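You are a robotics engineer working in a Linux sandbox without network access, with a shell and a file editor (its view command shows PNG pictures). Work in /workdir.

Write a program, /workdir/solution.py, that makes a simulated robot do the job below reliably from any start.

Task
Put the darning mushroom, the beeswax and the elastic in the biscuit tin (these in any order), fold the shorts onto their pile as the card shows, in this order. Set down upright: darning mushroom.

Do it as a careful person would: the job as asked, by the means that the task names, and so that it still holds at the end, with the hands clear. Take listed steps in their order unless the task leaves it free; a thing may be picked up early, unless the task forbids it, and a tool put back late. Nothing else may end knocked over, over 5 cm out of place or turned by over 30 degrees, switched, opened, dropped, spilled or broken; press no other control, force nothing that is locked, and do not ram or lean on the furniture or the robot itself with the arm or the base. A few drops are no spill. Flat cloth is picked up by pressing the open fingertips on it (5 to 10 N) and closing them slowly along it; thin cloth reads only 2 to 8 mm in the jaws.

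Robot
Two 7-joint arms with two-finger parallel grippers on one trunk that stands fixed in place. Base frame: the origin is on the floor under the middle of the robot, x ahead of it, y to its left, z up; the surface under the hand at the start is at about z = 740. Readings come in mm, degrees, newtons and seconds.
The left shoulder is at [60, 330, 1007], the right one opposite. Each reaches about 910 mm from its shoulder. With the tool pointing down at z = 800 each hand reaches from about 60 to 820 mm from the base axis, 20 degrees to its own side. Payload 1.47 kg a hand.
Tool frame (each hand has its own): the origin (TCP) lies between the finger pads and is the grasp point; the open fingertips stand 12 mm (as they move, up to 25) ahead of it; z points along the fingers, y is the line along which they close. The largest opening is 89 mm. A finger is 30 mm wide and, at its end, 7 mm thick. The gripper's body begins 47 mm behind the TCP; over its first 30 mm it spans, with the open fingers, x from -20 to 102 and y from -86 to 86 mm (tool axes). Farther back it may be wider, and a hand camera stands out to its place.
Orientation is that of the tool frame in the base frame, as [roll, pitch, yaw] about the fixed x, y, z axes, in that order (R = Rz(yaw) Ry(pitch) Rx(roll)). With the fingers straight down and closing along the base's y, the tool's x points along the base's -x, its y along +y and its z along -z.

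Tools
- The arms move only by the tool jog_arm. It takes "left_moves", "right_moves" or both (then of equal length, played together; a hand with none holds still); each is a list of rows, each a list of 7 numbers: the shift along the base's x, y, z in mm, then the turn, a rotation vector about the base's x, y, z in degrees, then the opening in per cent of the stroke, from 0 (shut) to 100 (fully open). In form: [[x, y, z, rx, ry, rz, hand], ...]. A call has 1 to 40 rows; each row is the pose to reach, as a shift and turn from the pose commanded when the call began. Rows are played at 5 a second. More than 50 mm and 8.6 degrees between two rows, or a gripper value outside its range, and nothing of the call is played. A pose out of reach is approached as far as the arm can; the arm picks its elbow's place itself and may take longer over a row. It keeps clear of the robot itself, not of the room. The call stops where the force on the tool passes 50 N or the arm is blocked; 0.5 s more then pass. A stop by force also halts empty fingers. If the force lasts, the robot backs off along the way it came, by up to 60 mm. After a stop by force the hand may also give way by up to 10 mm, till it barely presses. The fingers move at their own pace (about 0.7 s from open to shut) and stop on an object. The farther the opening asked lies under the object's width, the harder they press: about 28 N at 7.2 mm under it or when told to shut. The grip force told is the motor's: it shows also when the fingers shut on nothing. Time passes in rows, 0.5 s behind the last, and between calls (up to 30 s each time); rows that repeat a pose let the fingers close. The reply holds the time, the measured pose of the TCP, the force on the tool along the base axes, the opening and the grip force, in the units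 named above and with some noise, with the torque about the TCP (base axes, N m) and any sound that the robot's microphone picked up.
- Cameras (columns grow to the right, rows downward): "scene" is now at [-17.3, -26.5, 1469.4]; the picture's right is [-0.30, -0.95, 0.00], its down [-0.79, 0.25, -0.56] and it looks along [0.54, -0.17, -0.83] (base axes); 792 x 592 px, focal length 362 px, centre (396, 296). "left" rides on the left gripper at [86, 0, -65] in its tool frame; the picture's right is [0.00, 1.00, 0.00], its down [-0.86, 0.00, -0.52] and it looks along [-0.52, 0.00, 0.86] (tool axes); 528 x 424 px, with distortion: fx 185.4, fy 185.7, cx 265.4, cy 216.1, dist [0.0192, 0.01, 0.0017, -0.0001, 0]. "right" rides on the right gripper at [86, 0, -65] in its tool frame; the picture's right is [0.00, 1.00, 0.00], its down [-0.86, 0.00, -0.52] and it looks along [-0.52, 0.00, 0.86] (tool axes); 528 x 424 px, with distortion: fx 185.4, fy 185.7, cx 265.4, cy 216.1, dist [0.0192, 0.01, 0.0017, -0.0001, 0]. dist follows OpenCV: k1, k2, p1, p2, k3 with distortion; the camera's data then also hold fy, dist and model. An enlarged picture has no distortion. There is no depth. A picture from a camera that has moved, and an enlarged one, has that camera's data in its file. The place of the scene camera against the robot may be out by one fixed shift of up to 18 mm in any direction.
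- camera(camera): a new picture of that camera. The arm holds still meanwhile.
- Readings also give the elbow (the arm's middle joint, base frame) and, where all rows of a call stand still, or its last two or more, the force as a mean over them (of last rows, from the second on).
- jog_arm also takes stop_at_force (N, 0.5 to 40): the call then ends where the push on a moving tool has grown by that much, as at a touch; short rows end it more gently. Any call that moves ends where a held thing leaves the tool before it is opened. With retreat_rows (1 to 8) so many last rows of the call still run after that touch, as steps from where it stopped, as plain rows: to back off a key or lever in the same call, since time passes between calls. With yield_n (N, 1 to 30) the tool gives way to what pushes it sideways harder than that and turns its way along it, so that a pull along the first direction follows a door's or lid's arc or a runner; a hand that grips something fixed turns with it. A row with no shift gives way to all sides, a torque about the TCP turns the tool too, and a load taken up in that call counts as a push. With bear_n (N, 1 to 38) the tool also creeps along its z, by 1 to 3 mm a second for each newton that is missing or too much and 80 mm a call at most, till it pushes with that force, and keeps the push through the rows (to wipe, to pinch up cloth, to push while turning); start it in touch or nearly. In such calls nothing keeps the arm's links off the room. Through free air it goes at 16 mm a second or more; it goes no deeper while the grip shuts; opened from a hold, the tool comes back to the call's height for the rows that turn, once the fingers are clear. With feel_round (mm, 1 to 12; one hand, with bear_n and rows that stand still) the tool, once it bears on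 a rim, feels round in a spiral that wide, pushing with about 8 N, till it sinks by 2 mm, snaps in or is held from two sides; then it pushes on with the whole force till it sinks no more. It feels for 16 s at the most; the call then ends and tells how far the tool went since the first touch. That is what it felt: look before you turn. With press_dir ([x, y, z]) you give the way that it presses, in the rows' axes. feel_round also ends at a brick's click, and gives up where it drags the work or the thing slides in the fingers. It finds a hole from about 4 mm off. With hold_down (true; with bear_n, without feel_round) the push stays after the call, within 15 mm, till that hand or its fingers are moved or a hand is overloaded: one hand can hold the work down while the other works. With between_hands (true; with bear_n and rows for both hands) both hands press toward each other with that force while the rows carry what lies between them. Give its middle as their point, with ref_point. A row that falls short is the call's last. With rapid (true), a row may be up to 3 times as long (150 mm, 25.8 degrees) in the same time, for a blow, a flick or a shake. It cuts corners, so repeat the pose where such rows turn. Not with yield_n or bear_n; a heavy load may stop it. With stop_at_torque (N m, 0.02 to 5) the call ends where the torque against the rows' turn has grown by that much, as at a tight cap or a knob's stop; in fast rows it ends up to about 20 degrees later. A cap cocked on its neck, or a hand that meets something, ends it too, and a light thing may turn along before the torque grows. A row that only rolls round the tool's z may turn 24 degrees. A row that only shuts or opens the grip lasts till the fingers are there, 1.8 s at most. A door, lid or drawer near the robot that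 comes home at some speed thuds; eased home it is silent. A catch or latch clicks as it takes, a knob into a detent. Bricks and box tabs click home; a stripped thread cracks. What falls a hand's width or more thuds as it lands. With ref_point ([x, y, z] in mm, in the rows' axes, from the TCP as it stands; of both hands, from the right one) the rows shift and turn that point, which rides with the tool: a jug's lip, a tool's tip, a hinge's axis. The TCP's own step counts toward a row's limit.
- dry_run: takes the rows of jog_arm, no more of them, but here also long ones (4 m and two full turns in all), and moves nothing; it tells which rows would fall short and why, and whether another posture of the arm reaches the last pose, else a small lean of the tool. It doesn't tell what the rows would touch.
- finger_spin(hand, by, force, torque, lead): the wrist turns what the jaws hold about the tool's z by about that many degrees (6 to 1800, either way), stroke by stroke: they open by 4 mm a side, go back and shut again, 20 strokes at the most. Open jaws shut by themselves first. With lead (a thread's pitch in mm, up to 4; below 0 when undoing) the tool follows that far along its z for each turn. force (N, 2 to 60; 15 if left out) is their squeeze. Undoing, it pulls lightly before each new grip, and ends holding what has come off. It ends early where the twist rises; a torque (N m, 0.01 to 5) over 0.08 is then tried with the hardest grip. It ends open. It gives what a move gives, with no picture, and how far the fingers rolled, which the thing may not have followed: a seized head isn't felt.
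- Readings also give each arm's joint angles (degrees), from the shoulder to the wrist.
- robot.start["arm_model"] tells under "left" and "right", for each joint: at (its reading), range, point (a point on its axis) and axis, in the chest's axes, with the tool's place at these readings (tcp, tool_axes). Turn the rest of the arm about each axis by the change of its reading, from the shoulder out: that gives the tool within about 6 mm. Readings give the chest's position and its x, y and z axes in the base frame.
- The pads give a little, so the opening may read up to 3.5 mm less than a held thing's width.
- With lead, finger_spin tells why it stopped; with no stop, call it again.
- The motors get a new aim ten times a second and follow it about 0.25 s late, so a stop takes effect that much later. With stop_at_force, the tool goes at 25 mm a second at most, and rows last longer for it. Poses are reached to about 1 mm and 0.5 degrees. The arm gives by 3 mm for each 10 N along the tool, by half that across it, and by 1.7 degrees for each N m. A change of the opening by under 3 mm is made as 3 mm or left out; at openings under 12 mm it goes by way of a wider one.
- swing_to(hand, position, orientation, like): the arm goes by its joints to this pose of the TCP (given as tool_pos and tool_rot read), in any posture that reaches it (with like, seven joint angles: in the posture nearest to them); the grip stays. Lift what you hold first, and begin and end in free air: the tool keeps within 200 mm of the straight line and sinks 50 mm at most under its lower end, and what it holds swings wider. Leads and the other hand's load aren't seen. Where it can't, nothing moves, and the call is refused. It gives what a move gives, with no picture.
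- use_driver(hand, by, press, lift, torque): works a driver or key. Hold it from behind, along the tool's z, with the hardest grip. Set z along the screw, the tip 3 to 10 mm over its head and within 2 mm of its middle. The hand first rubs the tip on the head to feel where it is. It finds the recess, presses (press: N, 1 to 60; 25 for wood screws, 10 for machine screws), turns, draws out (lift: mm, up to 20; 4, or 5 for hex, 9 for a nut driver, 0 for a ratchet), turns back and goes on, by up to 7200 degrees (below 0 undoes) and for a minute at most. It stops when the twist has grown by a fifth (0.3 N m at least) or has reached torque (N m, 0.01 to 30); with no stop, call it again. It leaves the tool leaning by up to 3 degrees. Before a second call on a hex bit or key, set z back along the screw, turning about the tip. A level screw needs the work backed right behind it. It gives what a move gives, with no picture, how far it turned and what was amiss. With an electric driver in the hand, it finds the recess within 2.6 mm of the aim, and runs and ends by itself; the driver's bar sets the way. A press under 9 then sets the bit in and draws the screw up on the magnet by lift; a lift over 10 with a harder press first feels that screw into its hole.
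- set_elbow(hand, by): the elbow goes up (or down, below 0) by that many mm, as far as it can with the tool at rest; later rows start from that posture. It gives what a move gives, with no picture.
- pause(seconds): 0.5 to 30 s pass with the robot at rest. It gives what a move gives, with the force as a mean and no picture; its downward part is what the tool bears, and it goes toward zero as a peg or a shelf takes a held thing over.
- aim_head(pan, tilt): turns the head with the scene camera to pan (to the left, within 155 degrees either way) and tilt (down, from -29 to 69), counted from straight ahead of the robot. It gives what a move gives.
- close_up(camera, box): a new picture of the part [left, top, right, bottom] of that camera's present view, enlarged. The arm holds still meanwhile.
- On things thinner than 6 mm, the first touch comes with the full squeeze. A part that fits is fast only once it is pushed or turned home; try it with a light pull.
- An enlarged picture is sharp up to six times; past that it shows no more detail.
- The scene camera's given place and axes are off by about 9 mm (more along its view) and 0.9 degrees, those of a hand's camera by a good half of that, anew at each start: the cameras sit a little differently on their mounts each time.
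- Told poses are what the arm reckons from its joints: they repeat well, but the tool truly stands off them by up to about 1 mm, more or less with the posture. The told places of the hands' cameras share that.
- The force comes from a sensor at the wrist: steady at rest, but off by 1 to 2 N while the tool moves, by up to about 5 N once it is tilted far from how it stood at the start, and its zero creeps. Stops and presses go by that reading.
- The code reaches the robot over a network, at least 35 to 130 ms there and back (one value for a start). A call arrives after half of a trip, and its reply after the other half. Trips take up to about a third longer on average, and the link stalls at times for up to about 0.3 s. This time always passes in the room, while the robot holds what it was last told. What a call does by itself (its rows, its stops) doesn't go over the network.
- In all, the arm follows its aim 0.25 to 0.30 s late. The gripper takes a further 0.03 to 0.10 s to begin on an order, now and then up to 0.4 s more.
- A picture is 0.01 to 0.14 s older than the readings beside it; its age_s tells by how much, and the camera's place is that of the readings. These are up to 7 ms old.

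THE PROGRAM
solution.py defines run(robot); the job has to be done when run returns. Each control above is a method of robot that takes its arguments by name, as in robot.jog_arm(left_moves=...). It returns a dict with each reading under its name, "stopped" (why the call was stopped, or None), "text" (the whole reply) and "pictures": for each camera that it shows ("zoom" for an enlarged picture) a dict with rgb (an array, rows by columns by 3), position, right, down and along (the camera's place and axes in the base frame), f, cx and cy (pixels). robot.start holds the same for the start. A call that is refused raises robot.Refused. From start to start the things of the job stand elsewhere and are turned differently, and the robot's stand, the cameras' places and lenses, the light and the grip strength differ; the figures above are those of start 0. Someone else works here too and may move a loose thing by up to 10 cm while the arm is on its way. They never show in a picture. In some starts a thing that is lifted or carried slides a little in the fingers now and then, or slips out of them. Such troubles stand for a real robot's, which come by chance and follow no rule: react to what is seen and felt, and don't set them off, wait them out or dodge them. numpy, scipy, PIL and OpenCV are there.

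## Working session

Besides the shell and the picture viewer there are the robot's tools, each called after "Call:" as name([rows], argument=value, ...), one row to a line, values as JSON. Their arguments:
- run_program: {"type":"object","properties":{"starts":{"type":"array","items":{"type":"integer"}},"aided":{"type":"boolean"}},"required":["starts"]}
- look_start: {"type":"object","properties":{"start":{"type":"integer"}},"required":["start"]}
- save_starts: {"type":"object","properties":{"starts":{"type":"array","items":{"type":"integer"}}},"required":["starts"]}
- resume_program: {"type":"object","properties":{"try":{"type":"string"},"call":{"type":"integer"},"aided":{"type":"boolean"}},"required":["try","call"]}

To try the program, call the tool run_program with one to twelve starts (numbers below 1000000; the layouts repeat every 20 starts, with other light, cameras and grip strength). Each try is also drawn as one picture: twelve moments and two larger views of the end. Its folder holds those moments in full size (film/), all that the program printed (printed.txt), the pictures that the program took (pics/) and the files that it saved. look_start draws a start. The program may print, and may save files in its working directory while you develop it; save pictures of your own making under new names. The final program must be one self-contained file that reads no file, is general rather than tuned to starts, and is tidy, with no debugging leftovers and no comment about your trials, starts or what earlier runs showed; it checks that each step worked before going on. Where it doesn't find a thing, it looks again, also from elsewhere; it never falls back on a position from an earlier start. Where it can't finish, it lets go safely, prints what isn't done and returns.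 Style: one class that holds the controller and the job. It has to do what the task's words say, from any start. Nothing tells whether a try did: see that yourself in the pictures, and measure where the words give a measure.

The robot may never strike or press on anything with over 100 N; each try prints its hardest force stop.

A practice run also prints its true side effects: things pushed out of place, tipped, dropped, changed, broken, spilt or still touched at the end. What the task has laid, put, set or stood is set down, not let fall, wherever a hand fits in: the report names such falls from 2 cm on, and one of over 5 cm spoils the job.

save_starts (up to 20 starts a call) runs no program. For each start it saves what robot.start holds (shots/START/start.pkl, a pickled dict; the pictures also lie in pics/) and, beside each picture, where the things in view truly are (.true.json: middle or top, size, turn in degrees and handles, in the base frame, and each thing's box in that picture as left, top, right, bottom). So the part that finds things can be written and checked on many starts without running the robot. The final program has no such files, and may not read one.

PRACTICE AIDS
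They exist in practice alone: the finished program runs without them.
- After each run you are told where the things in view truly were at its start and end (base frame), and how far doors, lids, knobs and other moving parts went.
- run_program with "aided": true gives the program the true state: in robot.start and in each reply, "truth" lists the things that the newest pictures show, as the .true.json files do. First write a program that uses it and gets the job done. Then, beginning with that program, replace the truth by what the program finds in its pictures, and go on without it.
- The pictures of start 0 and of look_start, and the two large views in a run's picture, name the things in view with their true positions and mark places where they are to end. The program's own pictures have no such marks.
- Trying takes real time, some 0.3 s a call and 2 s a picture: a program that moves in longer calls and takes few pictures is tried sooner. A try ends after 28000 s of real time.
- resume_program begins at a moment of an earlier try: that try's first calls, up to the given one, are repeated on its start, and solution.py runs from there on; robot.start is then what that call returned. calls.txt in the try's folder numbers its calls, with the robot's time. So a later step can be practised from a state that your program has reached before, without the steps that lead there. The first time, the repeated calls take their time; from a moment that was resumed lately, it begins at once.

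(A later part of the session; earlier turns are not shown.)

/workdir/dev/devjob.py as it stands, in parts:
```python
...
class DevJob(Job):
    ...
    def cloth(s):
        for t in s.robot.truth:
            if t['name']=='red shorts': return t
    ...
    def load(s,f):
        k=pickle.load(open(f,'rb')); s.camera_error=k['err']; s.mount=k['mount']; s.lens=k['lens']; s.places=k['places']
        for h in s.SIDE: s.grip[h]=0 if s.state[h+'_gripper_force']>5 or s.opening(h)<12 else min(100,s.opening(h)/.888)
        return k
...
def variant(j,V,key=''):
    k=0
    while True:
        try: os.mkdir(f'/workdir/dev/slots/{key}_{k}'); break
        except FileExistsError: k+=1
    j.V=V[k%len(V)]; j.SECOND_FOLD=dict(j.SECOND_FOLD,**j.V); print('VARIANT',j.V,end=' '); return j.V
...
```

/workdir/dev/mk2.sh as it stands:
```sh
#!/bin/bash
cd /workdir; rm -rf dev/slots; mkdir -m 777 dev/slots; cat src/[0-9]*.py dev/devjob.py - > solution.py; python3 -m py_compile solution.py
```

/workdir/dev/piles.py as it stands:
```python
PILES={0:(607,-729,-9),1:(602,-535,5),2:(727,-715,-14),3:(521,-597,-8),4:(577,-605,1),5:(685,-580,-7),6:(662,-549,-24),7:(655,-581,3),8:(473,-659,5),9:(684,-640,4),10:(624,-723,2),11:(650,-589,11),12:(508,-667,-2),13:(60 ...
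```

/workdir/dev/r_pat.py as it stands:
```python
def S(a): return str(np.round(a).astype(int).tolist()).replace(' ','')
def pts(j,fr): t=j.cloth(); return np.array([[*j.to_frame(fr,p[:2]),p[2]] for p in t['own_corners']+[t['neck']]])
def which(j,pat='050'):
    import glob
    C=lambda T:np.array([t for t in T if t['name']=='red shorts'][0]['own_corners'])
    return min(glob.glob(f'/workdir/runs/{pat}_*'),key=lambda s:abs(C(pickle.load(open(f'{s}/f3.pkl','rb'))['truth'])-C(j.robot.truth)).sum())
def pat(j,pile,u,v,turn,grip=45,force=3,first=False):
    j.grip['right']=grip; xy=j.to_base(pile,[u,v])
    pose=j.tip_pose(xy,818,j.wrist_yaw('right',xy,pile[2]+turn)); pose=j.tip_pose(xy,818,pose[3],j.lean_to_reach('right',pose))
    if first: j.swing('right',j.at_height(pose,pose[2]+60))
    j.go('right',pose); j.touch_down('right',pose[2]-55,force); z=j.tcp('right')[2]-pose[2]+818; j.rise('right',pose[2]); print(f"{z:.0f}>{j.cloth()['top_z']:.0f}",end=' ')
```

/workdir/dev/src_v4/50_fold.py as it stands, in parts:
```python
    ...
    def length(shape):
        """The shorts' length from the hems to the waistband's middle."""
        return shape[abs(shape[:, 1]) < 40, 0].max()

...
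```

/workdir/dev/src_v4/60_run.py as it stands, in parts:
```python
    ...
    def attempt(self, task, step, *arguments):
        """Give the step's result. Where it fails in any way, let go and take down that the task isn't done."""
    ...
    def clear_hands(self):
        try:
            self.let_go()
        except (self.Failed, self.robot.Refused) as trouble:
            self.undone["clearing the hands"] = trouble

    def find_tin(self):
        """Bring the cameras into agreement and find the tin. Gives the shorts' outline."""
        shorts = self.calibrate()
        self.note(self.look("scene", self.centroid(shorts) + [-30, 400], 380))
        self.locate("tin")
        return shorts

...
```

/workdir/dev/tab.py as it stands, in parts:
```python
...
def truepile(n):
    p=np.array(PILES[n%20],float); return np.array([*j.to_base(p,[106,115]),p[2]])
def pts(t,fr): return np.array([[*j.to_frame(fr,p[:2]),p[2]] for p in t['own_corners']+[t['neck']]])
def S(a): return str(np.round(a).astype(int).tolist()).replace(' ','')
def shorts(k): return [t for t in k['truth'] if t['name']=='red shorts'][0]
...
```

```bash
cd /workdir && cat > dev/wc.py <<'EOF'
exec(open('/workdir/dev/tab.py').read().split("if __name__")[0])
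for r in sys.argv[1].split(','):
  for d in sorted(glob.glob(f'/workdir/runs/{r}_*')):
    if not os.path.exists(d+'/f3.pkl'): continue
    n=int(d.split('start')[1]); tp=truepile(n)
    k=pickle.load(open(d+'/f1.pkl','rb')); t1=shorts(k); k3=pickle.load(open(d+'/f3.pkl','rb')); t3=shorts(k3)
    a=pts(t1,k['corner']); a[:,:2]-=a[4,:2]
    L=[eval(l.split(' ',2)[2]) for l in open(d+'/log.txt') if ' cloth ' in l]
    b=pts(L[-1],tp); b[:,:2]-=b[4,:2]; c=pts(t3,tp); c[:,:2]-=c[4,:2]
    print(r,n,'f1',S(a[2:4]),t1['top_z'],'laid',S(b[3]),'end',S(c[2:4]),t3['top_z'])
EOF
python3 dev/wc.py 081,074,076,077 2>&1 | head -50
```

```text
081 0 f1 [[-1,-136,744],[-4,-137,758]] 769.0 laid [-18,-132,789] end [[-16,-137,775],[-16,-137,788]] 798.0
081 10 f1 [[-1,-142,745],[-3,-134,764]] 769.0 laid [-12,-119,805] end [[3,-145,775],[-6,-135,802]] 803.0
081 16 f1 [[-6,-139,745],[-7,-135,766]] 769.0 laid [-16,-122,803] end [[-5,-139,773],[-14,-135,799]] 803.0
081 20 f1 [[0,-136,745],[0,-138,757]] 768.0 laid [-17,-134,790] end [[-11,-137,774],[-13,-139,788]] 804.0
081 26 f1 [[-5,-137,745],[-11,-134,767]] 771.0 laid [-17,-116,808] end [[-2,-138,774],[-14,-131,803]] 803.0
081 29 f1 [[-2,-137,745],[-9,-133,770]] 773.0 laid [-15,-114,807] end [[0,-141,774],[-12,-130,804]] 804.0
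081 30 f1 [[-1,-142,744],[-4,-134,764]] 768.0 laid [-9,-122,799] end [[3,-144,774],[-5,-137,795]] 802.0
081 36 f1 [[-1,-142,744],[-7,-134,764]] 770.0 laid [-15,-125,799] end [[-1,-144,774],[-13,-139,795]] 796.0
081 49 f1 [[-1,-141,744],[-8,-138,764]] 770.0 laid [-16,-125,801] end [[1,-142,774],[-12,-139,797]] 799.0
081 50 f1 [[0,-140,744],[0,-136,761]] 768.0 laid [-11,-133,792] end [[-11,-142,775],[-11,-138,790]] 797.0
081 6 f1 [[-4,-139,745],[-8,-132,768]] 771.0 laid [-16,-122,803] end [[-4,-140,774],[-17,-132,801]] 805.0
081 9 f1 [[-5,-142,744],[-10,-126,769]] 771.0 laid [-12,-114,805] end [[0,-144,777],[-11,-120,803]] 806.0
074 207 f1 [[-5,-139,745],[-11,-127,769]] 770.0 laid [-21,-114,804] end [[-7,-138,775],[-19,-120,802]] 811.0
074 209 f1 [[1,-138,744],[-3,-136,766]] 769.0 laid [-35,-123,799] end [[-31,-131,774],[-34,-129,797]] 810.0
074 211 f1 [[-4,-140,744],[-6,-134,768]] 772.0 laid [-17,-118,807] end [[-12,-143,776],[-16,-121,805]] 812.0
074 225 f1 [[-5,-140,745],[-7,-132,765]] 769.0 laid [-11,-120,801] end [[-3,-143,775],[-10,-125,800]] 812.0
074 227 f1 [[-4,-142,744],[-10,-131,768]] 769.0 laid [-17,-119,802] end [[-4,-142,775],[-15,-122,801]] 810.0
074 229 f1 [[-7,-139,745],[-14,-125,768]] 769.0 laid [-43,-107,805] end [[-38,-133,776],[-44,-114,803]] 819.0
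074 231 f1 [[2,-137,744],[-3,-138,762]] 769.0 laid [-16,-120,804] end [[-4,-142,776],[-14,-130,801]] 812.0
074 245 f1 [[-3,-138,745],[-5,-132,763]] 770.0 laid [-24,-119,804] end [[-9,-138,776],[-22,-126,802]] 812.0
074 247 f1 [[-5,-141,745],[-10,-131,769]] 772.0 laid [-21,-112,805] end [[-17,-145,775],[-19,-118,803]] 816.0
074 249 f1 [[-2,-139,744],[-6,-134,766]] 770.0 laid [-26,-115,802] end [[-17,-138,776],[-27,-123,801]] 818.0
074 251 f1 [[-5,-141,745],[-6,-133,767]] 771.0 laid [-16,-121,803] end [[-6,-141,775],[-16,-126,802]] 813.0
076 102 f1 [[-2,-140,745],[-8,-131,768]] 770.0 laid [-18,-115,805] end [[-11,-143,774],[-15,-129,800]] 801.0
076 122 f1 [[2,-132,743],[-3,-138,763]] 769.0 laid [-16,-128,798] end [[-20,-138,774],[-18,-133,794]] 802.0
076 142 f1 [[2,-141,744],[-7,-135,764]] 771.0 laid [-20,-119,798] end [[-16,-144,775],[-16,-129,794]] 805.0
076 2 f1 [[0,-143,744],[-4,-134,763]] 771.0 laid [-30,-119,798] end [[-22,-143,775],[-27,-129,796]] 799.0
076 22 f1 [[-3,-139,744],[-3,-137,764]] 770.0 laid [-18,-124,797] end [[-23,-142,776],[-19,-127,796]] 801.0
076 42 f1 [[-3,-142,745],[-10,-124,770]] 771.0 laid [-18,-110,805] end [[-7,-144,775],[-16,-122,802]] 803.0
076 62 f1 [[-5,-137,744],[-7,-136,768]] 772.0 laid [-35,-121,801] end [[-42,-138,774],[-35,-126,798]] 802.0
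076 82 f1 [[-2,-134,745],[-3,-138,759]] 769.0 laid [-13,-121,798] end [[-11,-120,775],[-29,-135,786]] 804.0
077 102 f1 [[-1,-138,744],[-2,-137,762]] 770.0 laid [15,-64,783] end [[35,-41,772],[22,-68,783]] 804.0
077 122 f1 [[-2,-139,744],[-7,-134,766]] 770.0 laid [44,-69,793] end [[64,-40,772],[55,-64,785]] 811.0
077 142 f1 [[0,-139,744],[-4,-136,764]] 769.0 laid [1,-87,790] end [[15,-75,773],[11,-92,787]] 805.0
077 2 f1 [[-1,-134,744],[-1,-138,760]] 769.0 laid [-16,-139,791] end [[-15,-130,773],[-17,-139,791]] 798.0
077 22 f1 [[-3,-142,745],[-5,-133,769]] 773.0 laid [46,-62,802] end [[63,-45,772],[50,-61,795]] 803.0
077 42 f1 [[-2,-142,745],[-10,-127,770]] 771.0 laid [14,-63,801] end [[38,-51,772],[19,-59,799]] 803.0
077 62 f1 [[-2,-134,743],[-5,-136,766]] 772.0 laid [10,-80,789] end [[22,-62,772],[15,-80,789]] 804.0
077 82 f1 [[-2,-141,744],[-8,-137,763]] 770.0 laid [-25,-136,800] end [[-12,-132,774],[-27,-136,794]] 807.0
```

```bash
cd /workdir && cat > dev/r_a.py <<'EOF'
import copy
def main(j):
    j.find_tin()
    c=j.cloth()['centre']; V=variant(j,VARIANTS,f"{round(c[0]/50)}_{round(c[1]/50)}")
    j.FIRST_FOLD=copy.deepcopy(j.FIRST_FOLD); j.FIRST_FOLD['right'].update(V.get('r',{})); j.FIRST_FOLD['left'].update(V.get('l',{}))
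    if 'wu' in V:
        def left_corners(shape):
            places = {"left": 30, "right": j.length(shape) - V['wu']}
            return {hand: (u, abs(shape[abs(shape[:, 0] - u) < 4, 1]).max()) for hand, u in places.items()}
        j.left_corners=left_corners
    j.attempt('fold',j.fold_shorts); j.ops=[]; print(j.undone); j.clear_hands()
EOF
(cat dev/r_pat.py dev/piles.py; echo "VARIANTS=[{'r':{'lean':(0,10,30,45)}},{'r':{'lean':(0,20,45,58),'end':16}},{'wu':55}]"; cat dev/r_a.py) | dev/mk2.sh; python3 - <<'EOF'
import pickle,json,glob
print([t for t in json.load(open(glob.glob('/workdir/shots/0/pics/*scene.true.json')[0])) ][:0] if 0 else open(glob.glob('/workdir/shots/0/pics/*scene.true.json')[0]).read()[:1500])
EOF
```

```text
{"time_s": 0.0, "things": [{"name": "darning mushroom", "centre": [369.0, 120.0, 768.0], "size": [55.0, 55.0, 56.0], "yaw": 37.0, "tilt": 0, "foot_top_z": [740.0, 796.0], "box": [255, 348, 282, 373]}, {"name": "biscuit tin", "top": [595.0, 55.0, 744.0], "size": [128.0, 148.0], "yaw": -90.0}, {"name": "beeswax", "centre": [430.0, -31.0, 750.0], "size": [40.0, 28.0, 20.0], "yaw": 159.0, "tilt": 0, "foot_top_z": [740.0, 760.0], "box": [325, 309, 341, 328]}, {"name": "elastic", "centre": [362.0, 13.0, 753.0], "size": [44.0, 44.0, 25.0], "yaw": 163.0, "tilt": 0, "foot_top_z": [740.0, 765.0], "box": [308, 337, 331, 361]}, {"name": "red shorts", "centre": [559.0, -330.0, 743.0], "corners": [[742.0, -478.0, 748.0], [741.0, -186.0, 752.0], [378.0, -90.0, 748.0], [378.0, -570.0, 748.0]], "top_z": 759.0, "own_corners": [[378.0, -90.0, 748.0], [378.0, -570.0, 748.0], [742.0, -478.0, 748.0], [741.0, -186.0, 752.0]], "lies_open": 1.0, "neck": [742.0, -330.0, 742.0], "box": [355, 194, 552, 332]}, {"name": "card", "centre": [868.0, -289.0, 873.0], "size":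 [420.0, 193.0, 265.0], "yaw": -90.0, "tilt": 0, "foot_top_z": [740.0, 1005.0], "box": [296, 79, 461, 217]}, {"name": "biscuit tin", "centre": [595.0, 55.0, 757.0], "size": [140.0, 160.0, 35.0], "yaw": -90.0, "tilt": 0, "foot_top_z": [740.0, 775.0], "box": [251, 239, 319, 306]}]}
```

Call:
run_program(starts=[9,29,49,7,27,47,6,26,46], aided=true)

```text
start 9: the program ran to its end; ended at 188 s after 100 calls; force stops 0; side effects: none; picture: runs/083_start9/film.png
truly, at the start (base frame, mm): darning mushroom middle [548.0, 212.0, 768.0], turned 148.0 degrees; biscuit tin top [695.0, 155.0, 744.0], turned -90.0 degrees; beeswax middle [496.0, 59.0, 750.0], turned -169.0 degrees; elastic middle [500.0, 123.0, 753.0], turned -38.0 degrees; red shorts middle [659.0, -230.0, 743.0], its own corners (two of the hem, then the upper outer ends) [[478.0, 10.0, 748.0], [478.0, -470.0, 748.0], [842.0, -378.0, 748.0], [841.0, -86.0, 752.0]], the middle of its top edge [842.0, -230.0, 742.0], 100% lying open; biscuit tin middle [695.0, 155.0, 757.0], turned -90.0 degrees
truly, at the end (base frame, mm): darning mushroom middle [548.0, 212.0, 768.0], turned 148.0 degrees; biscuit tin top [695.0, 155.0, 744.0], turned -90.0 degrees; beeswax middle [496.0, 59.0, 750.0], turned -169.0 degrees; elastic middle [500.0, 123.0, 753.0], turned -38.0 degrees; red shorts middle [669.0, -624.0, 781.0], its own corners (two of the hem, then the upper outer ends) [[720.0, -704.0, 772.0], [744.0, -735.0, 774.0], [782.0, -659.0, 774.0], [785.0, -661.0, 790.0]], the middle of its top edge [776.0, -516.0, 779.0], 31% lying open; folded red shorts middle [684.0, -640.0, 763.0], turned -86.0 degrees
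VARIANT {'wu': 55} P3.0/2.7 2.3/2.7 2.3/2.7 P9.9 9.5 9.1 9.1 ext [-215. -218.] [-2.  3.] top 797.0 [[-74,-181,772],[-52,-214,774],[-8,-141,774],[-5,-143,790],[-2,1,779]]
{}

start 29: the program ran to its end; ended at 207 s after 100 calls; force stops 0; side effects: none; picture: runs/083_start29/film.png
truly, at the start (base frame, mm): darning mushroom middle [548.0, 212.0, 768.0], turned 148.0 degrees; biscuit tin top [695.0, 155.0, 744.0], turned -90.0 degrees; beeswax middle [496.0, 59.0, 750.0], turned -169.0 degrees; elastic middle [500.0, 123.0, 753.0], turned -38.0 degrees; red shorts middle [659.0, -230.0, 743.0], its own corners (two of the hem, then the upper outer ends) [[478.0, 10.0, 748.0], [478.0, -470.0, 748.0], [842.0, -378.0, 748.0], [841.0, -86.0, 752.0]], the middle of its top edge [842.0, -230.0, 742.0], 100% lying open
truly, at the end (base frame, mm): darning mushroom middle [548.0, 212.0, 768.0], turned 148.0 degrees; biscuit tin top [695.0, 155.0, 744.0], turned -90.0 degrees; beeswax middle [496.0, 59.0, 750.0], turned -169.0 degrees; elastic middle [500.0, 123.0, 753.0], turned -38.0 degrees; red shorts middle [672.0, -624.0, 781.0], its own corners (two of the hem, then the upper outer ends) [[704.0, -697.0, 772.0], [739.0, -740.0, 777.0], [788.0, -670.0, 774.0], [776.0, -649.0, 807.0]], the middle of its top edge [787.0, -525.0, 779.0], 30% lying open; folded red shorts middle [684.0, -640.0, 763.0], turned -86.0 degrees
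VARIANT {'r': {'lean': (0, 10, 30, 45)}} P6.3/3.6 2.4/3.6 2.4/3.3 P8.1 8.1 7.5 7.5 ext [-219. -217.] [5. 1.] top 807.0 [[-89,-172,772],[-58,-218,777],[-3,-152,774],[-13,-130,807],[7,-8,779]]
{}

start 49: the program ran to its end; ended at 187 s after 100 calls; force stops 0; side effects: none; picture: runs/083_start49/film.png
truly, at the start (base frame, mm): darning mushroom middle [548.0, 212.0, 768.0], turned 148.0 degrees; biscuit tin top [695.0, 155.0, 744.0], turned -90.0 degrees; beeswax middle [496.0, 59.0, 750.0], turned -169.0 degrees; elastic middle [500.0, 123.0, 753.0], turned -38.0 degrees; red shorts middle [659.0, -230.0, 743.0], its own corners (two of the hem, then the upper outer ends) [[478.0, 10.0, 748.0], [478.0, -470.0, 748.0], [842.0, -378.0, 748.0], [841.0, -86.0, 752.0]], the middle of its top edge [842.0, -230.0, 742.0], 100% lying open; biscuit tin middle [695.0, 155.0, 757.0], turned -90.0 degrees
truly, at the end (base frame, mm): darning mushroom middle [548.0, 212.0, 768.0], turned 148.0 degrees; biscuit tin top [695.0, 155.0, 744.0], turned -90.0 degrees; beeswax middle [496.0, 59.0, 750.0], turned -169.0 degrees; elastic middle [500.0, 123.0, 753.0], turned -38.0 degrees; red shorts middle [673.0, -625.0, 781.0], its own corners (two of the hem, then the upper outer ends) [[731.0, -698.0, 772.0], [743.0, -740.0, 771.0], [788.0, -669.0, 775.0], [776.0, -661.0, 799.0]], the middle of its top edge [785.0, -526.0, 782.0], 30% lying open; folded red shorts middle [684.0, -640.0, 763.0], turned -86.0 degrees; folded red shorts middle [671.0, -654.0, 747.0], turned -88.0 degrees
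VARIANT {'r': {'lean': (0, 20, 45, 58), 'end': 16}} P6.0/4.5 2.4/3.9 2.4/3.9 P10.5 9.3 7.5 7.2 ext [-213. -218.] [ 4. -0.] top 802.0 [[-63,-178,772],[-54,-221,771],[-4,-154,775],[-15,-145,799],[4,-11,782]]
{}

start 7: the program ran to its end; ended at 193 s after 99 calls; force stops 0; side effects: none; picture: runs/083_start7/film.png
truly, at the start (base frame, mm): darning mushroom middle [559.0, 373.0, 768.0], turned -109.0 degrees; biscuit tin top [695.0, 205.0, 744.0], turned -90.0 degrees; beeswax middle [507.0, 201.0, 750.0], turned 89.0 degrees; elastic middle [544.0, 119.0, 753.0], turned -4.0 degrees; red shorts middle [659.0, -180.0, 743.0], its own corners (two of the hem, then the upper outer ends) [[478.0, 60.0, 748.0], [478.0, -420.0, 748.0], [842.0, -328.0, 748.0], [841.0, -36.0, 752.0]], the middle of its top edge [842.0, -180.0, 742.0], 100% lying open; biscuit tin middle [695.0, 205.0, 757.0], turned -90.0 degrees
truly, at the end (base frame, mm): darning mushroom middle [559.0, 373.0, 768.0], turned -109.0 degrees; biscuit tin top [695.0, 205.0, 744.0], turned -90.0 degrees; beeswax middle [507.0, 201.0, 750.0], turned 89.0 degrees; elastic middle [544.0, 119.0, 753.0], turned -4.0 degrees; red shorts middle [643.0, -568.0, 782.0], its own corners (two of the hem, then the upper outer ends) [[688.0, -640.0, 772.0], [715.0, -679.0, 773.0], [758.0, -610.0, 775.0], [747.0, -591.0, 803.0]], the middle of its top edge [751.0, -463.0, 779.0], 30% lying open; folded red shorts middle [655.0, -581.0, 763.0], turned -87.0 degrees; folded red shorts middle [641.0, -595.0, 747.0], turned -90.0 degrees
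VARIANT {'r': {'lean': (0, 20, 45, 58), 'end': 16}} P4.1/6.3 3.0/3.7 3.0/3.0 P7.8 7.8 7.8 7.8 ext [-215. -219.] [-2. -2.] top 803.0 [[-77,-175,772],[-52,-215,773],[-5,-149,775],[-15,-130,803],[-3,-2,779]]
{}

start 27: the program ran to its end; ended at 193 s after 100 calls; force stops 0; side effects: none; picture: runs/083_start27/film.png
truly, at the start (base frame, mm): darning mushroom middle [559.0, 373.0, 768.0], turned -109.0 degrees; biscuit tin top [695.0, 205.0, 744.0], turned -90.0 degrees; beeswax middle [507.0, 201.0, 750.0], turned 89.0 degrees; elastic middle [544.0, 119.0, 753.0], turned -4.0 degrees; red shorts middle [659.0, -180.0, 743.0], its own corners (two of the hem, then the upper outer ends) [[478.0, 60.0, 748.0], [478.0, -420.0, 748.0], [842.0, -328.0, 748.0], [841.0, -36.0, 752.0]], the middle of its top edge [842.0, -180.0, 742.0], 100% lying open; biscuit tin middle [695.0, 205.0, 757.0], turned -90.0 degrees
truly, at the end (base frame, mm): darning mushroom middle [559.0, 373.0, 768.0], turned -109.0 degrees; biscuit tin top [695.0, 205.0, 744.0], turned -90.0 degrees; beeswax middle [507.0, 201.0, 750.0], turned 89.0 degrees; elastic middle [544.0, 119.0, 753.0], turned -4.0 degrees; red shorts middle [642.0, -564.0, 780.0], its own corners (two of the hem, then the upper outer ends) [[684.0, -670.0, 772.0], [705.0, -685.0, 776.0], [760.0, -609.0, 775.0], [747.0, -592.0, 803.0]], the middle of its top edge [755.0, -462.0, 778.0], 32% lying open; folded red shorts middle [655.0, -581.0, 763.0], turned -87.0 degrees; folded red shorts middle [641.0, -595.0, 747.0], turned -90.0 degrees
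VARIANT {'r': {'lean': (0, 10, 30, 45)}} P2.4/5.6 2.4/2.8 2.4/2.8 P10.8 10.4 7.6 7.6 ext [-221. -219.] [1. 4.] top 803.0 [[-81,-205,772],[-61,-222,776],[-2,-149,775],[-14,-131,803],[1,-2,778]]
{}

start 47: the program ran to its end; ended at 200 s after 100 calls; force stops 0; side effects: none; picture: runs/083_start47/film.png
truly, at the start (base frame, mm): darning mushroom middle [559.0, 373.0, 768.0], turned -109.0 degrees; biscuit tin top [695.0, 205.0, 744.0], turned -90.0 degrees; beeswax middle [507.0, 201.0, 750.0], turned 89.0 degrees; elastic middle [544.0, 119.0, 753.0], turned -4.0 degrees; red shorts middle [659.0, -180.0, 743.0], its own corners (two of the hem, then the upper outer ends) [[478.0, 60.0, 748.0], [478.0, -420.0, 748.0], [842.0, -328.0, 748.0], [841.0, -35.0, 752.0]], the middle of its top edge [842.0, -180.0, 742.0], 100% lying open
truly, at the end (base frame, mm): darning mushroom middle [559.0, 373.0, 768.0], turned -109.0 degrees; biscuit tin top [695.0, 205.0, 744.0], turned -90.0 degrees; beeswax middle [507.0, 201.0, 750.0], turned 89.0 degrees; elastic middle [544.0, 119.0, 753.0], turned -4.0 degrees; red shorts middle [638.0, -562.0, 781.0], its own corners (two of the hem, then the upper outer ends) [[680.0, -671.0, 772.0], [709.0, -669.0, 773.0], [753.0, -600.0, 774.0], [755.0, -596.0, 789.0]], the middle of its top edge [747.0, -455.0, 779.0], 30% lying open; folded red shorts middle [655.0, -581.0, 763.0], turned -87.0 degrees; folded red shorts middle [641.0, -595.0, 747.0], turned -90.0 degrees
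VARIANT {'wu': 55} P8.4/3.2 2.4/3.2 2.4/3.2 P8.8 8.4 8.0 8.0 ext [-220. -218.] [-2.  4.] top 801.0 [[-86,-204,772],[-57,-204,773],[-9,-138,774],[-7,-134,789],[-6,6,779]]
{}

start 6: the program ran to its end; ended at 196 s after 100 calls; force stops 0; side effects: none; picture: runs/083_start6/film.png
truly, at the start (base frame, mm): darning mushroom middle [517.0, 391.0, 768.0], turned -48.0 degrees; biscuit tin top [645.0, 255.0, 744.0], turned -90.0 degrees; beeswax middle [467.0, 311.0, 750.0], turned 94.0 degrees; elastic middle [464.0, 183.0, 753.0], turned -50.0 degrees; red shorts middle [609.0, -130.0, 743.0], its own corners (two of the hem, then the upper outer ends) [[428.0, 110.0, 748.0], [428.0, -370.0, 748.0], [792.0, -278.0, 748.0], [791.0, 15.0, 752.0]], the middle of its top edge [792.0, -130.0, 742.0], 100% lying open; biscuit tin middle [645.0, 255.0, 757.0], turned -90.0 degrees
truly, at the end (base frame, mm): darning mushroom middle [517.0, 391.0, 768.0], turned -48.0 degrees; biscuit tin top [645.0, 255.0, 744.0], turned -90.0 degrees; beeswax middle [467.0, 311.0, 750.0], turned 94.0 degrees; elastic middle [464.0, 183.0, 753.0], turned -50.0 degrees; red shorts middle [663.0, -526.0, 782.0], its own corners (two of the hem, then the upper outer ends) [[634.0, -621.0, 772.0], [663.0, -656.0, 772.0], [746.0, -617.0, 774.0], [740.0, -606.0, 801.0]], the middle of its top edge [808.0, -489.0, 783.0], 29% lying open; folded red shorts middle [662.0, -549.0, 763.0], turned -114.0 degrees; folded red shorts middle [655.0, -536.0, 747.0], turned -117.0 degrees
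VARIANT {'r': {'lean': (0, 20, 45, 58), 'end': 16}} P2.3/5.2 2.3/4.8 2.3/4.4 P8.0 8.0 7.6 8.0 ext [-211. -218.] [4. 0.] top 802.0 [[-103,-193,772],[-62,-213,772],[-2,-144,774],[-11,-137,801],[3,-2,783]]
{}

start 26: the program ran to its end; ended at 199 s after 100 calls; force stops 0; side effects: none; picture: runs/083_start26/film.png
truly, at the start (base frame, mm): darning mushroom middle [517.0, 390.0, 768.0], turned -48.0 degrees; biscuit tin top [645.0, 255.0, 744.0], turned -90.0 degrees; beeswax middle [467.0, 310.0, 750.0], turned 94.0 degrees; elastic middle [464.0, 183.0, 753.0], turned -50.0 degrees; red shorts middle [609.0, -130.0, 743.0], its own corners (two of the hem, then the upper outer ends) [[428.0, 110.0, 748.0], [428.0, -370.0, 748.0], [792.0, -278.0, 748.0], [791.0, 14.0, 752.0]], the middle of its top edge [792.0, -130.0, 742.0], 100% lying open; biscuit tin middle [645.0, 255.0, 757.0], turned -90.0 degrees
truly, at the end (base frame, mm): darning mushroom middle [517.0, 390.0, 768.0], turned -48.0 degrees; biscuit tin top [645.0, 255.0, 744.0], turned -90.0 degrees; beeswax middle [467.0, 310.0, 750.0], turned 94.0 degrees; elastic middle [464.0, 183.0, 753.0], turned -50.0 degrees; red shorts middle [659.0, -527.0, 781.0], its own corners (two of the hem, then the upper outer ends) [[645.0, -588.0, 772.0], [666.0, -659.0, 774.0], [740.0, -621.0, 774.0], [740.0, -598.0, 804.0]], the middle of its top edge [806.0, -491.0, 779.0], 31% lying open; folded red shorts middle [662.0, -549.0, 763.0], turned -114.0 degrees; folded red shorts middle [655.0, -536.0, 747.0], turned -117.0 degrees
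VARIANT {'r': {'lean': (0, 10, 30, 45)}} P7.1/3.7 2.4/3.1 2.4/3.1 P8.5 7.5 7.5 7.5 ext [-219. -218.] [3. 3.] top 804.0 [[-105,-158,772],[-57,-215,774],[-4,-150,774],[-14,-129,804],[3,-5,779]]
{}

start 46: the program ran to its end; ended at 197 s after 100 calls; force stops 0; side effects: none; picture: runs/083_start46/film.png
truly, at the start (base frame, mm): darning mushroom middle [517.0, 390.0, 768.0], turned -48.0 degrees; biscuit tin top [645.0, 255.0, 744.0], turned -90.0 degrees; beeswax middle [467.0, 310.0, 750.0], turned 94.0 degrees; elastic middle [464.0, 183.0, 753.0], turned -50.0 degrees; red shorts middle [609.0, -130.0, 743.0], its own corners (two of the hem, then the upper outer ends) [[428.0, 110.0, 748.0], [428.0, -370.0, 748.0], [792.0, -278.0, 748.0], [791.0, 14.0, 752.0]], the middle of its top edge [792.0, -130.0, 742.0], 100% lying open; biscuit tin middle [645.0, 255.0, 757.0], turned -90.0 degrees
truly, at the end (base frame, mm): darning mushroom middle [517.0, 390.0, 768.0], turned -48.0 degrees; biscuit tin top [645.0, 255.0, 744.0], turned -90.0 degrees; beeswax middle [467.0, 310.0, 750.0], turned 94.0 degrees; elastic middle [464.0, 183.0, 753.0], turned -50.0 degrees; red shorts middle [658.0, -527.0, 782.0], its own corners (two of the hem, then the upper outer ends) [[668.0, -598.0, 772.0], [672.0, -662.0, 770.0], [742.0, -611.0, 774.0], [737.0, -618.0, 789.0]], the middle of its top edge [801.0, -485.0, 785.0], 30% lying open; folded red shorts middle [662.0, -549.0, 763.0], turned -114.0 degrees; folded red shorts middle [655.0, -536.0, 747.0], turned -117.0 degrees
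VARIANT {'wu': 55} P6.4/3.2 2.4/2.8 2.4/2.8 P9.2 7.6 7.6 7.6 ext [-213. -217.] [-3. -2.] top 798.0 [[-80,-157,772],[-51,-215,770],[-7,-140,774],[-8,-148,789],[-2,-1,785]]
{}
```

```bash
cd /workdir && cat > dev/side.py <<'EOF'
import glob,cv2,numpy as np,sys
ims=[]
for r in sys.argv[1].split(','):
 for d in sorted(glob.glob(f'/workdir/runs/{r}_*')):
    fs=sorted(glob.glob(d+'/film/*.png'))
    im=cv2.imread(fs[-1]); 
    f=im.astype('f4'); red=(f[...,2]>1.9*f[...,1])&(f[...,2]>1.6*f[...,0])&(f[...,2]>60)
    red=cv2.morphologyEx(red.astype('u1'),cv2.MORPH_OPEN,np.ones((7,7)))
    n,lab,st,c=cv2.connectedComponentsWithStats(red)
    k=1+np.argmax(st[1:,4]); x,y=c[k].astype(int)
    im=cv2.copyMakeBorder(im,100,100,100,100,0)[y+100-42:y+100+42,x+100-56:x+100+56]
    im=cv2.resize(im,None,fx=3,fy=3,interpolation=cv2.INTER_CUBIC); cv2.putText(im,d.split('/')[-1],(5,20),0,.6,(255,0,0),2); ims.append(im)
while len(ims)%4: ims.append(ims[0]*0)
cv2.imwrite('/workdir/view/m.png',np.vstack([np.hstack(ims[i:i+4]) for i in range(0,len(ims),4)]))
EOF
python3 dev/side.py 083; python3 dev/wc.py 083
```

```text
083 26 f1 [[-4,-144,745],[-10,-124,772]] 772.0 laid [-18,-113,805] end [[-7,-146,774],[-17,-125,804]] 804.0
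083 27 f1 [[0,-145,744],[-6,-132,769]] 770.0 laid [-17,-118,806] end [[-3,-147,775],[-15,-129,803]] 803.0
083 29 f1 [[-5,-142,744],[-12,-125,774]] 775.0 laid [-21,-107,809] end [[-9,-145,774],[-20,-123,807]] 807.0
083 46 f1 [[-1,-132,744],[-9,-147,753]] 766.0 laid [-5,-138,794] end [[-3,-139,774],[-4,-148,789]] 798.0
083 47 f1 [[2,-134,745],[-8,-146,751]] 768.0 laid [1,-136,793] end [[-2,-145,774],[1,-141,789]] 801.0
083 49 f1 [[-5,-143,745],[-9,-131,766]] 773.0 laid [-22,-120,807] end [[-7,-143,775],[-18,-134,799]] 802.0
083 6 f1 [[-1,-142,744],[-8,-131,770]] 773.0 laid [-17,-121,808] end [[-5,-142,774],[-15,-135,801]] 802.0
083 7 f1 [[-3,-143,745],[-12,-129,770]] 772.0 laid [-15,-113,809] end [[-1,-147,775],[-11,-128,803]] 803.0
083 9 f1 [[2,-132,745],[-5,-147,752]] 768.0 laid [-3,-138,792] end [[-4,-143,774],[-1,-145,790]] 797.0
```

View /workdir/view/m.png

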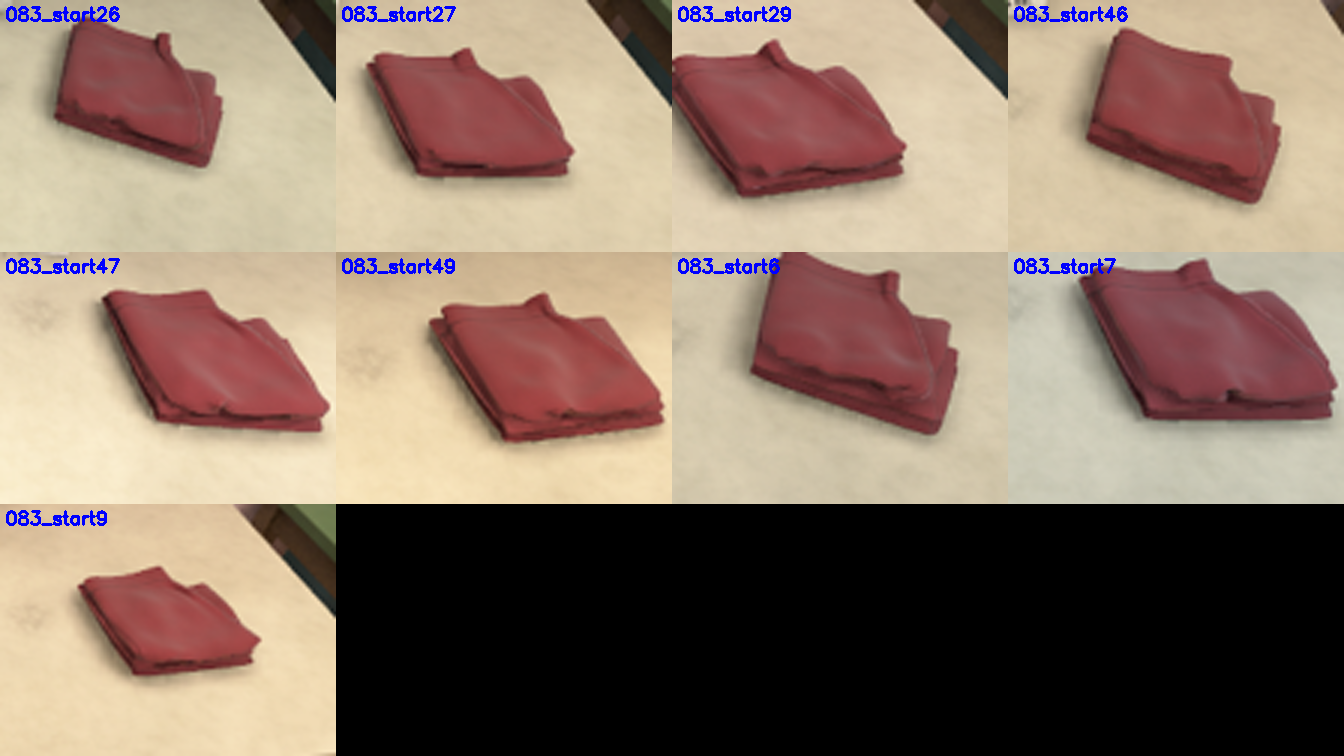

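```bash
cd /workdir && sed -i 's/places = {"left": 30,/places = {"left": V.get("hu",30),/' dev/r_a.py && (cat dev/r_pat.py dev/piles.py; echo "R={'slack':(26,17)}; VARIANTS=[{'wu':55,'hu':60,'r':R},{'wu':68,'hu':85,'r':R},{'wu':62,'hu':30,'r':R}]"; cat dev/r_a.py) | dev/mk2.sh
cat > dev/wc.py <<'EOF'
exec(open('/workdir/dev/tab.py').read().split("if __name__")[0])
R=[]
for r in sys.argv[1].split(','):
  for d in sorted(glob.glob(f'/workdir/runs/{r}_*')):
    if not os.path.exists(d+'/f3.pkl'): continue
    n=int(d.split('start')[1]); tp=truepile(n)
    k=pickle.load(open(d+'/f1.pkl','rb')); t1=shorts(k); k3=pickle.load(open(d+'/f3.pkl','rb')); t3=shorts(k3)
    a=pts(t1,k['corner']); a[:,:2]-=a[4,:2]
    c=pts(t3,tp); V=re.search(r'VARIANT (\{.*\}) ',open(d+'/printed.txt').read())
    R.append(' '.join(map(str,[V.group(1).replace(' ','').replace("'",'') if V else '',n,'f1',S(a[:4]),int(t1['top_z']),'end',S(c),int(t3['top_z'])])))
print('\n'.join(sorted(R)))
EOF
```

```text
(no output)
```

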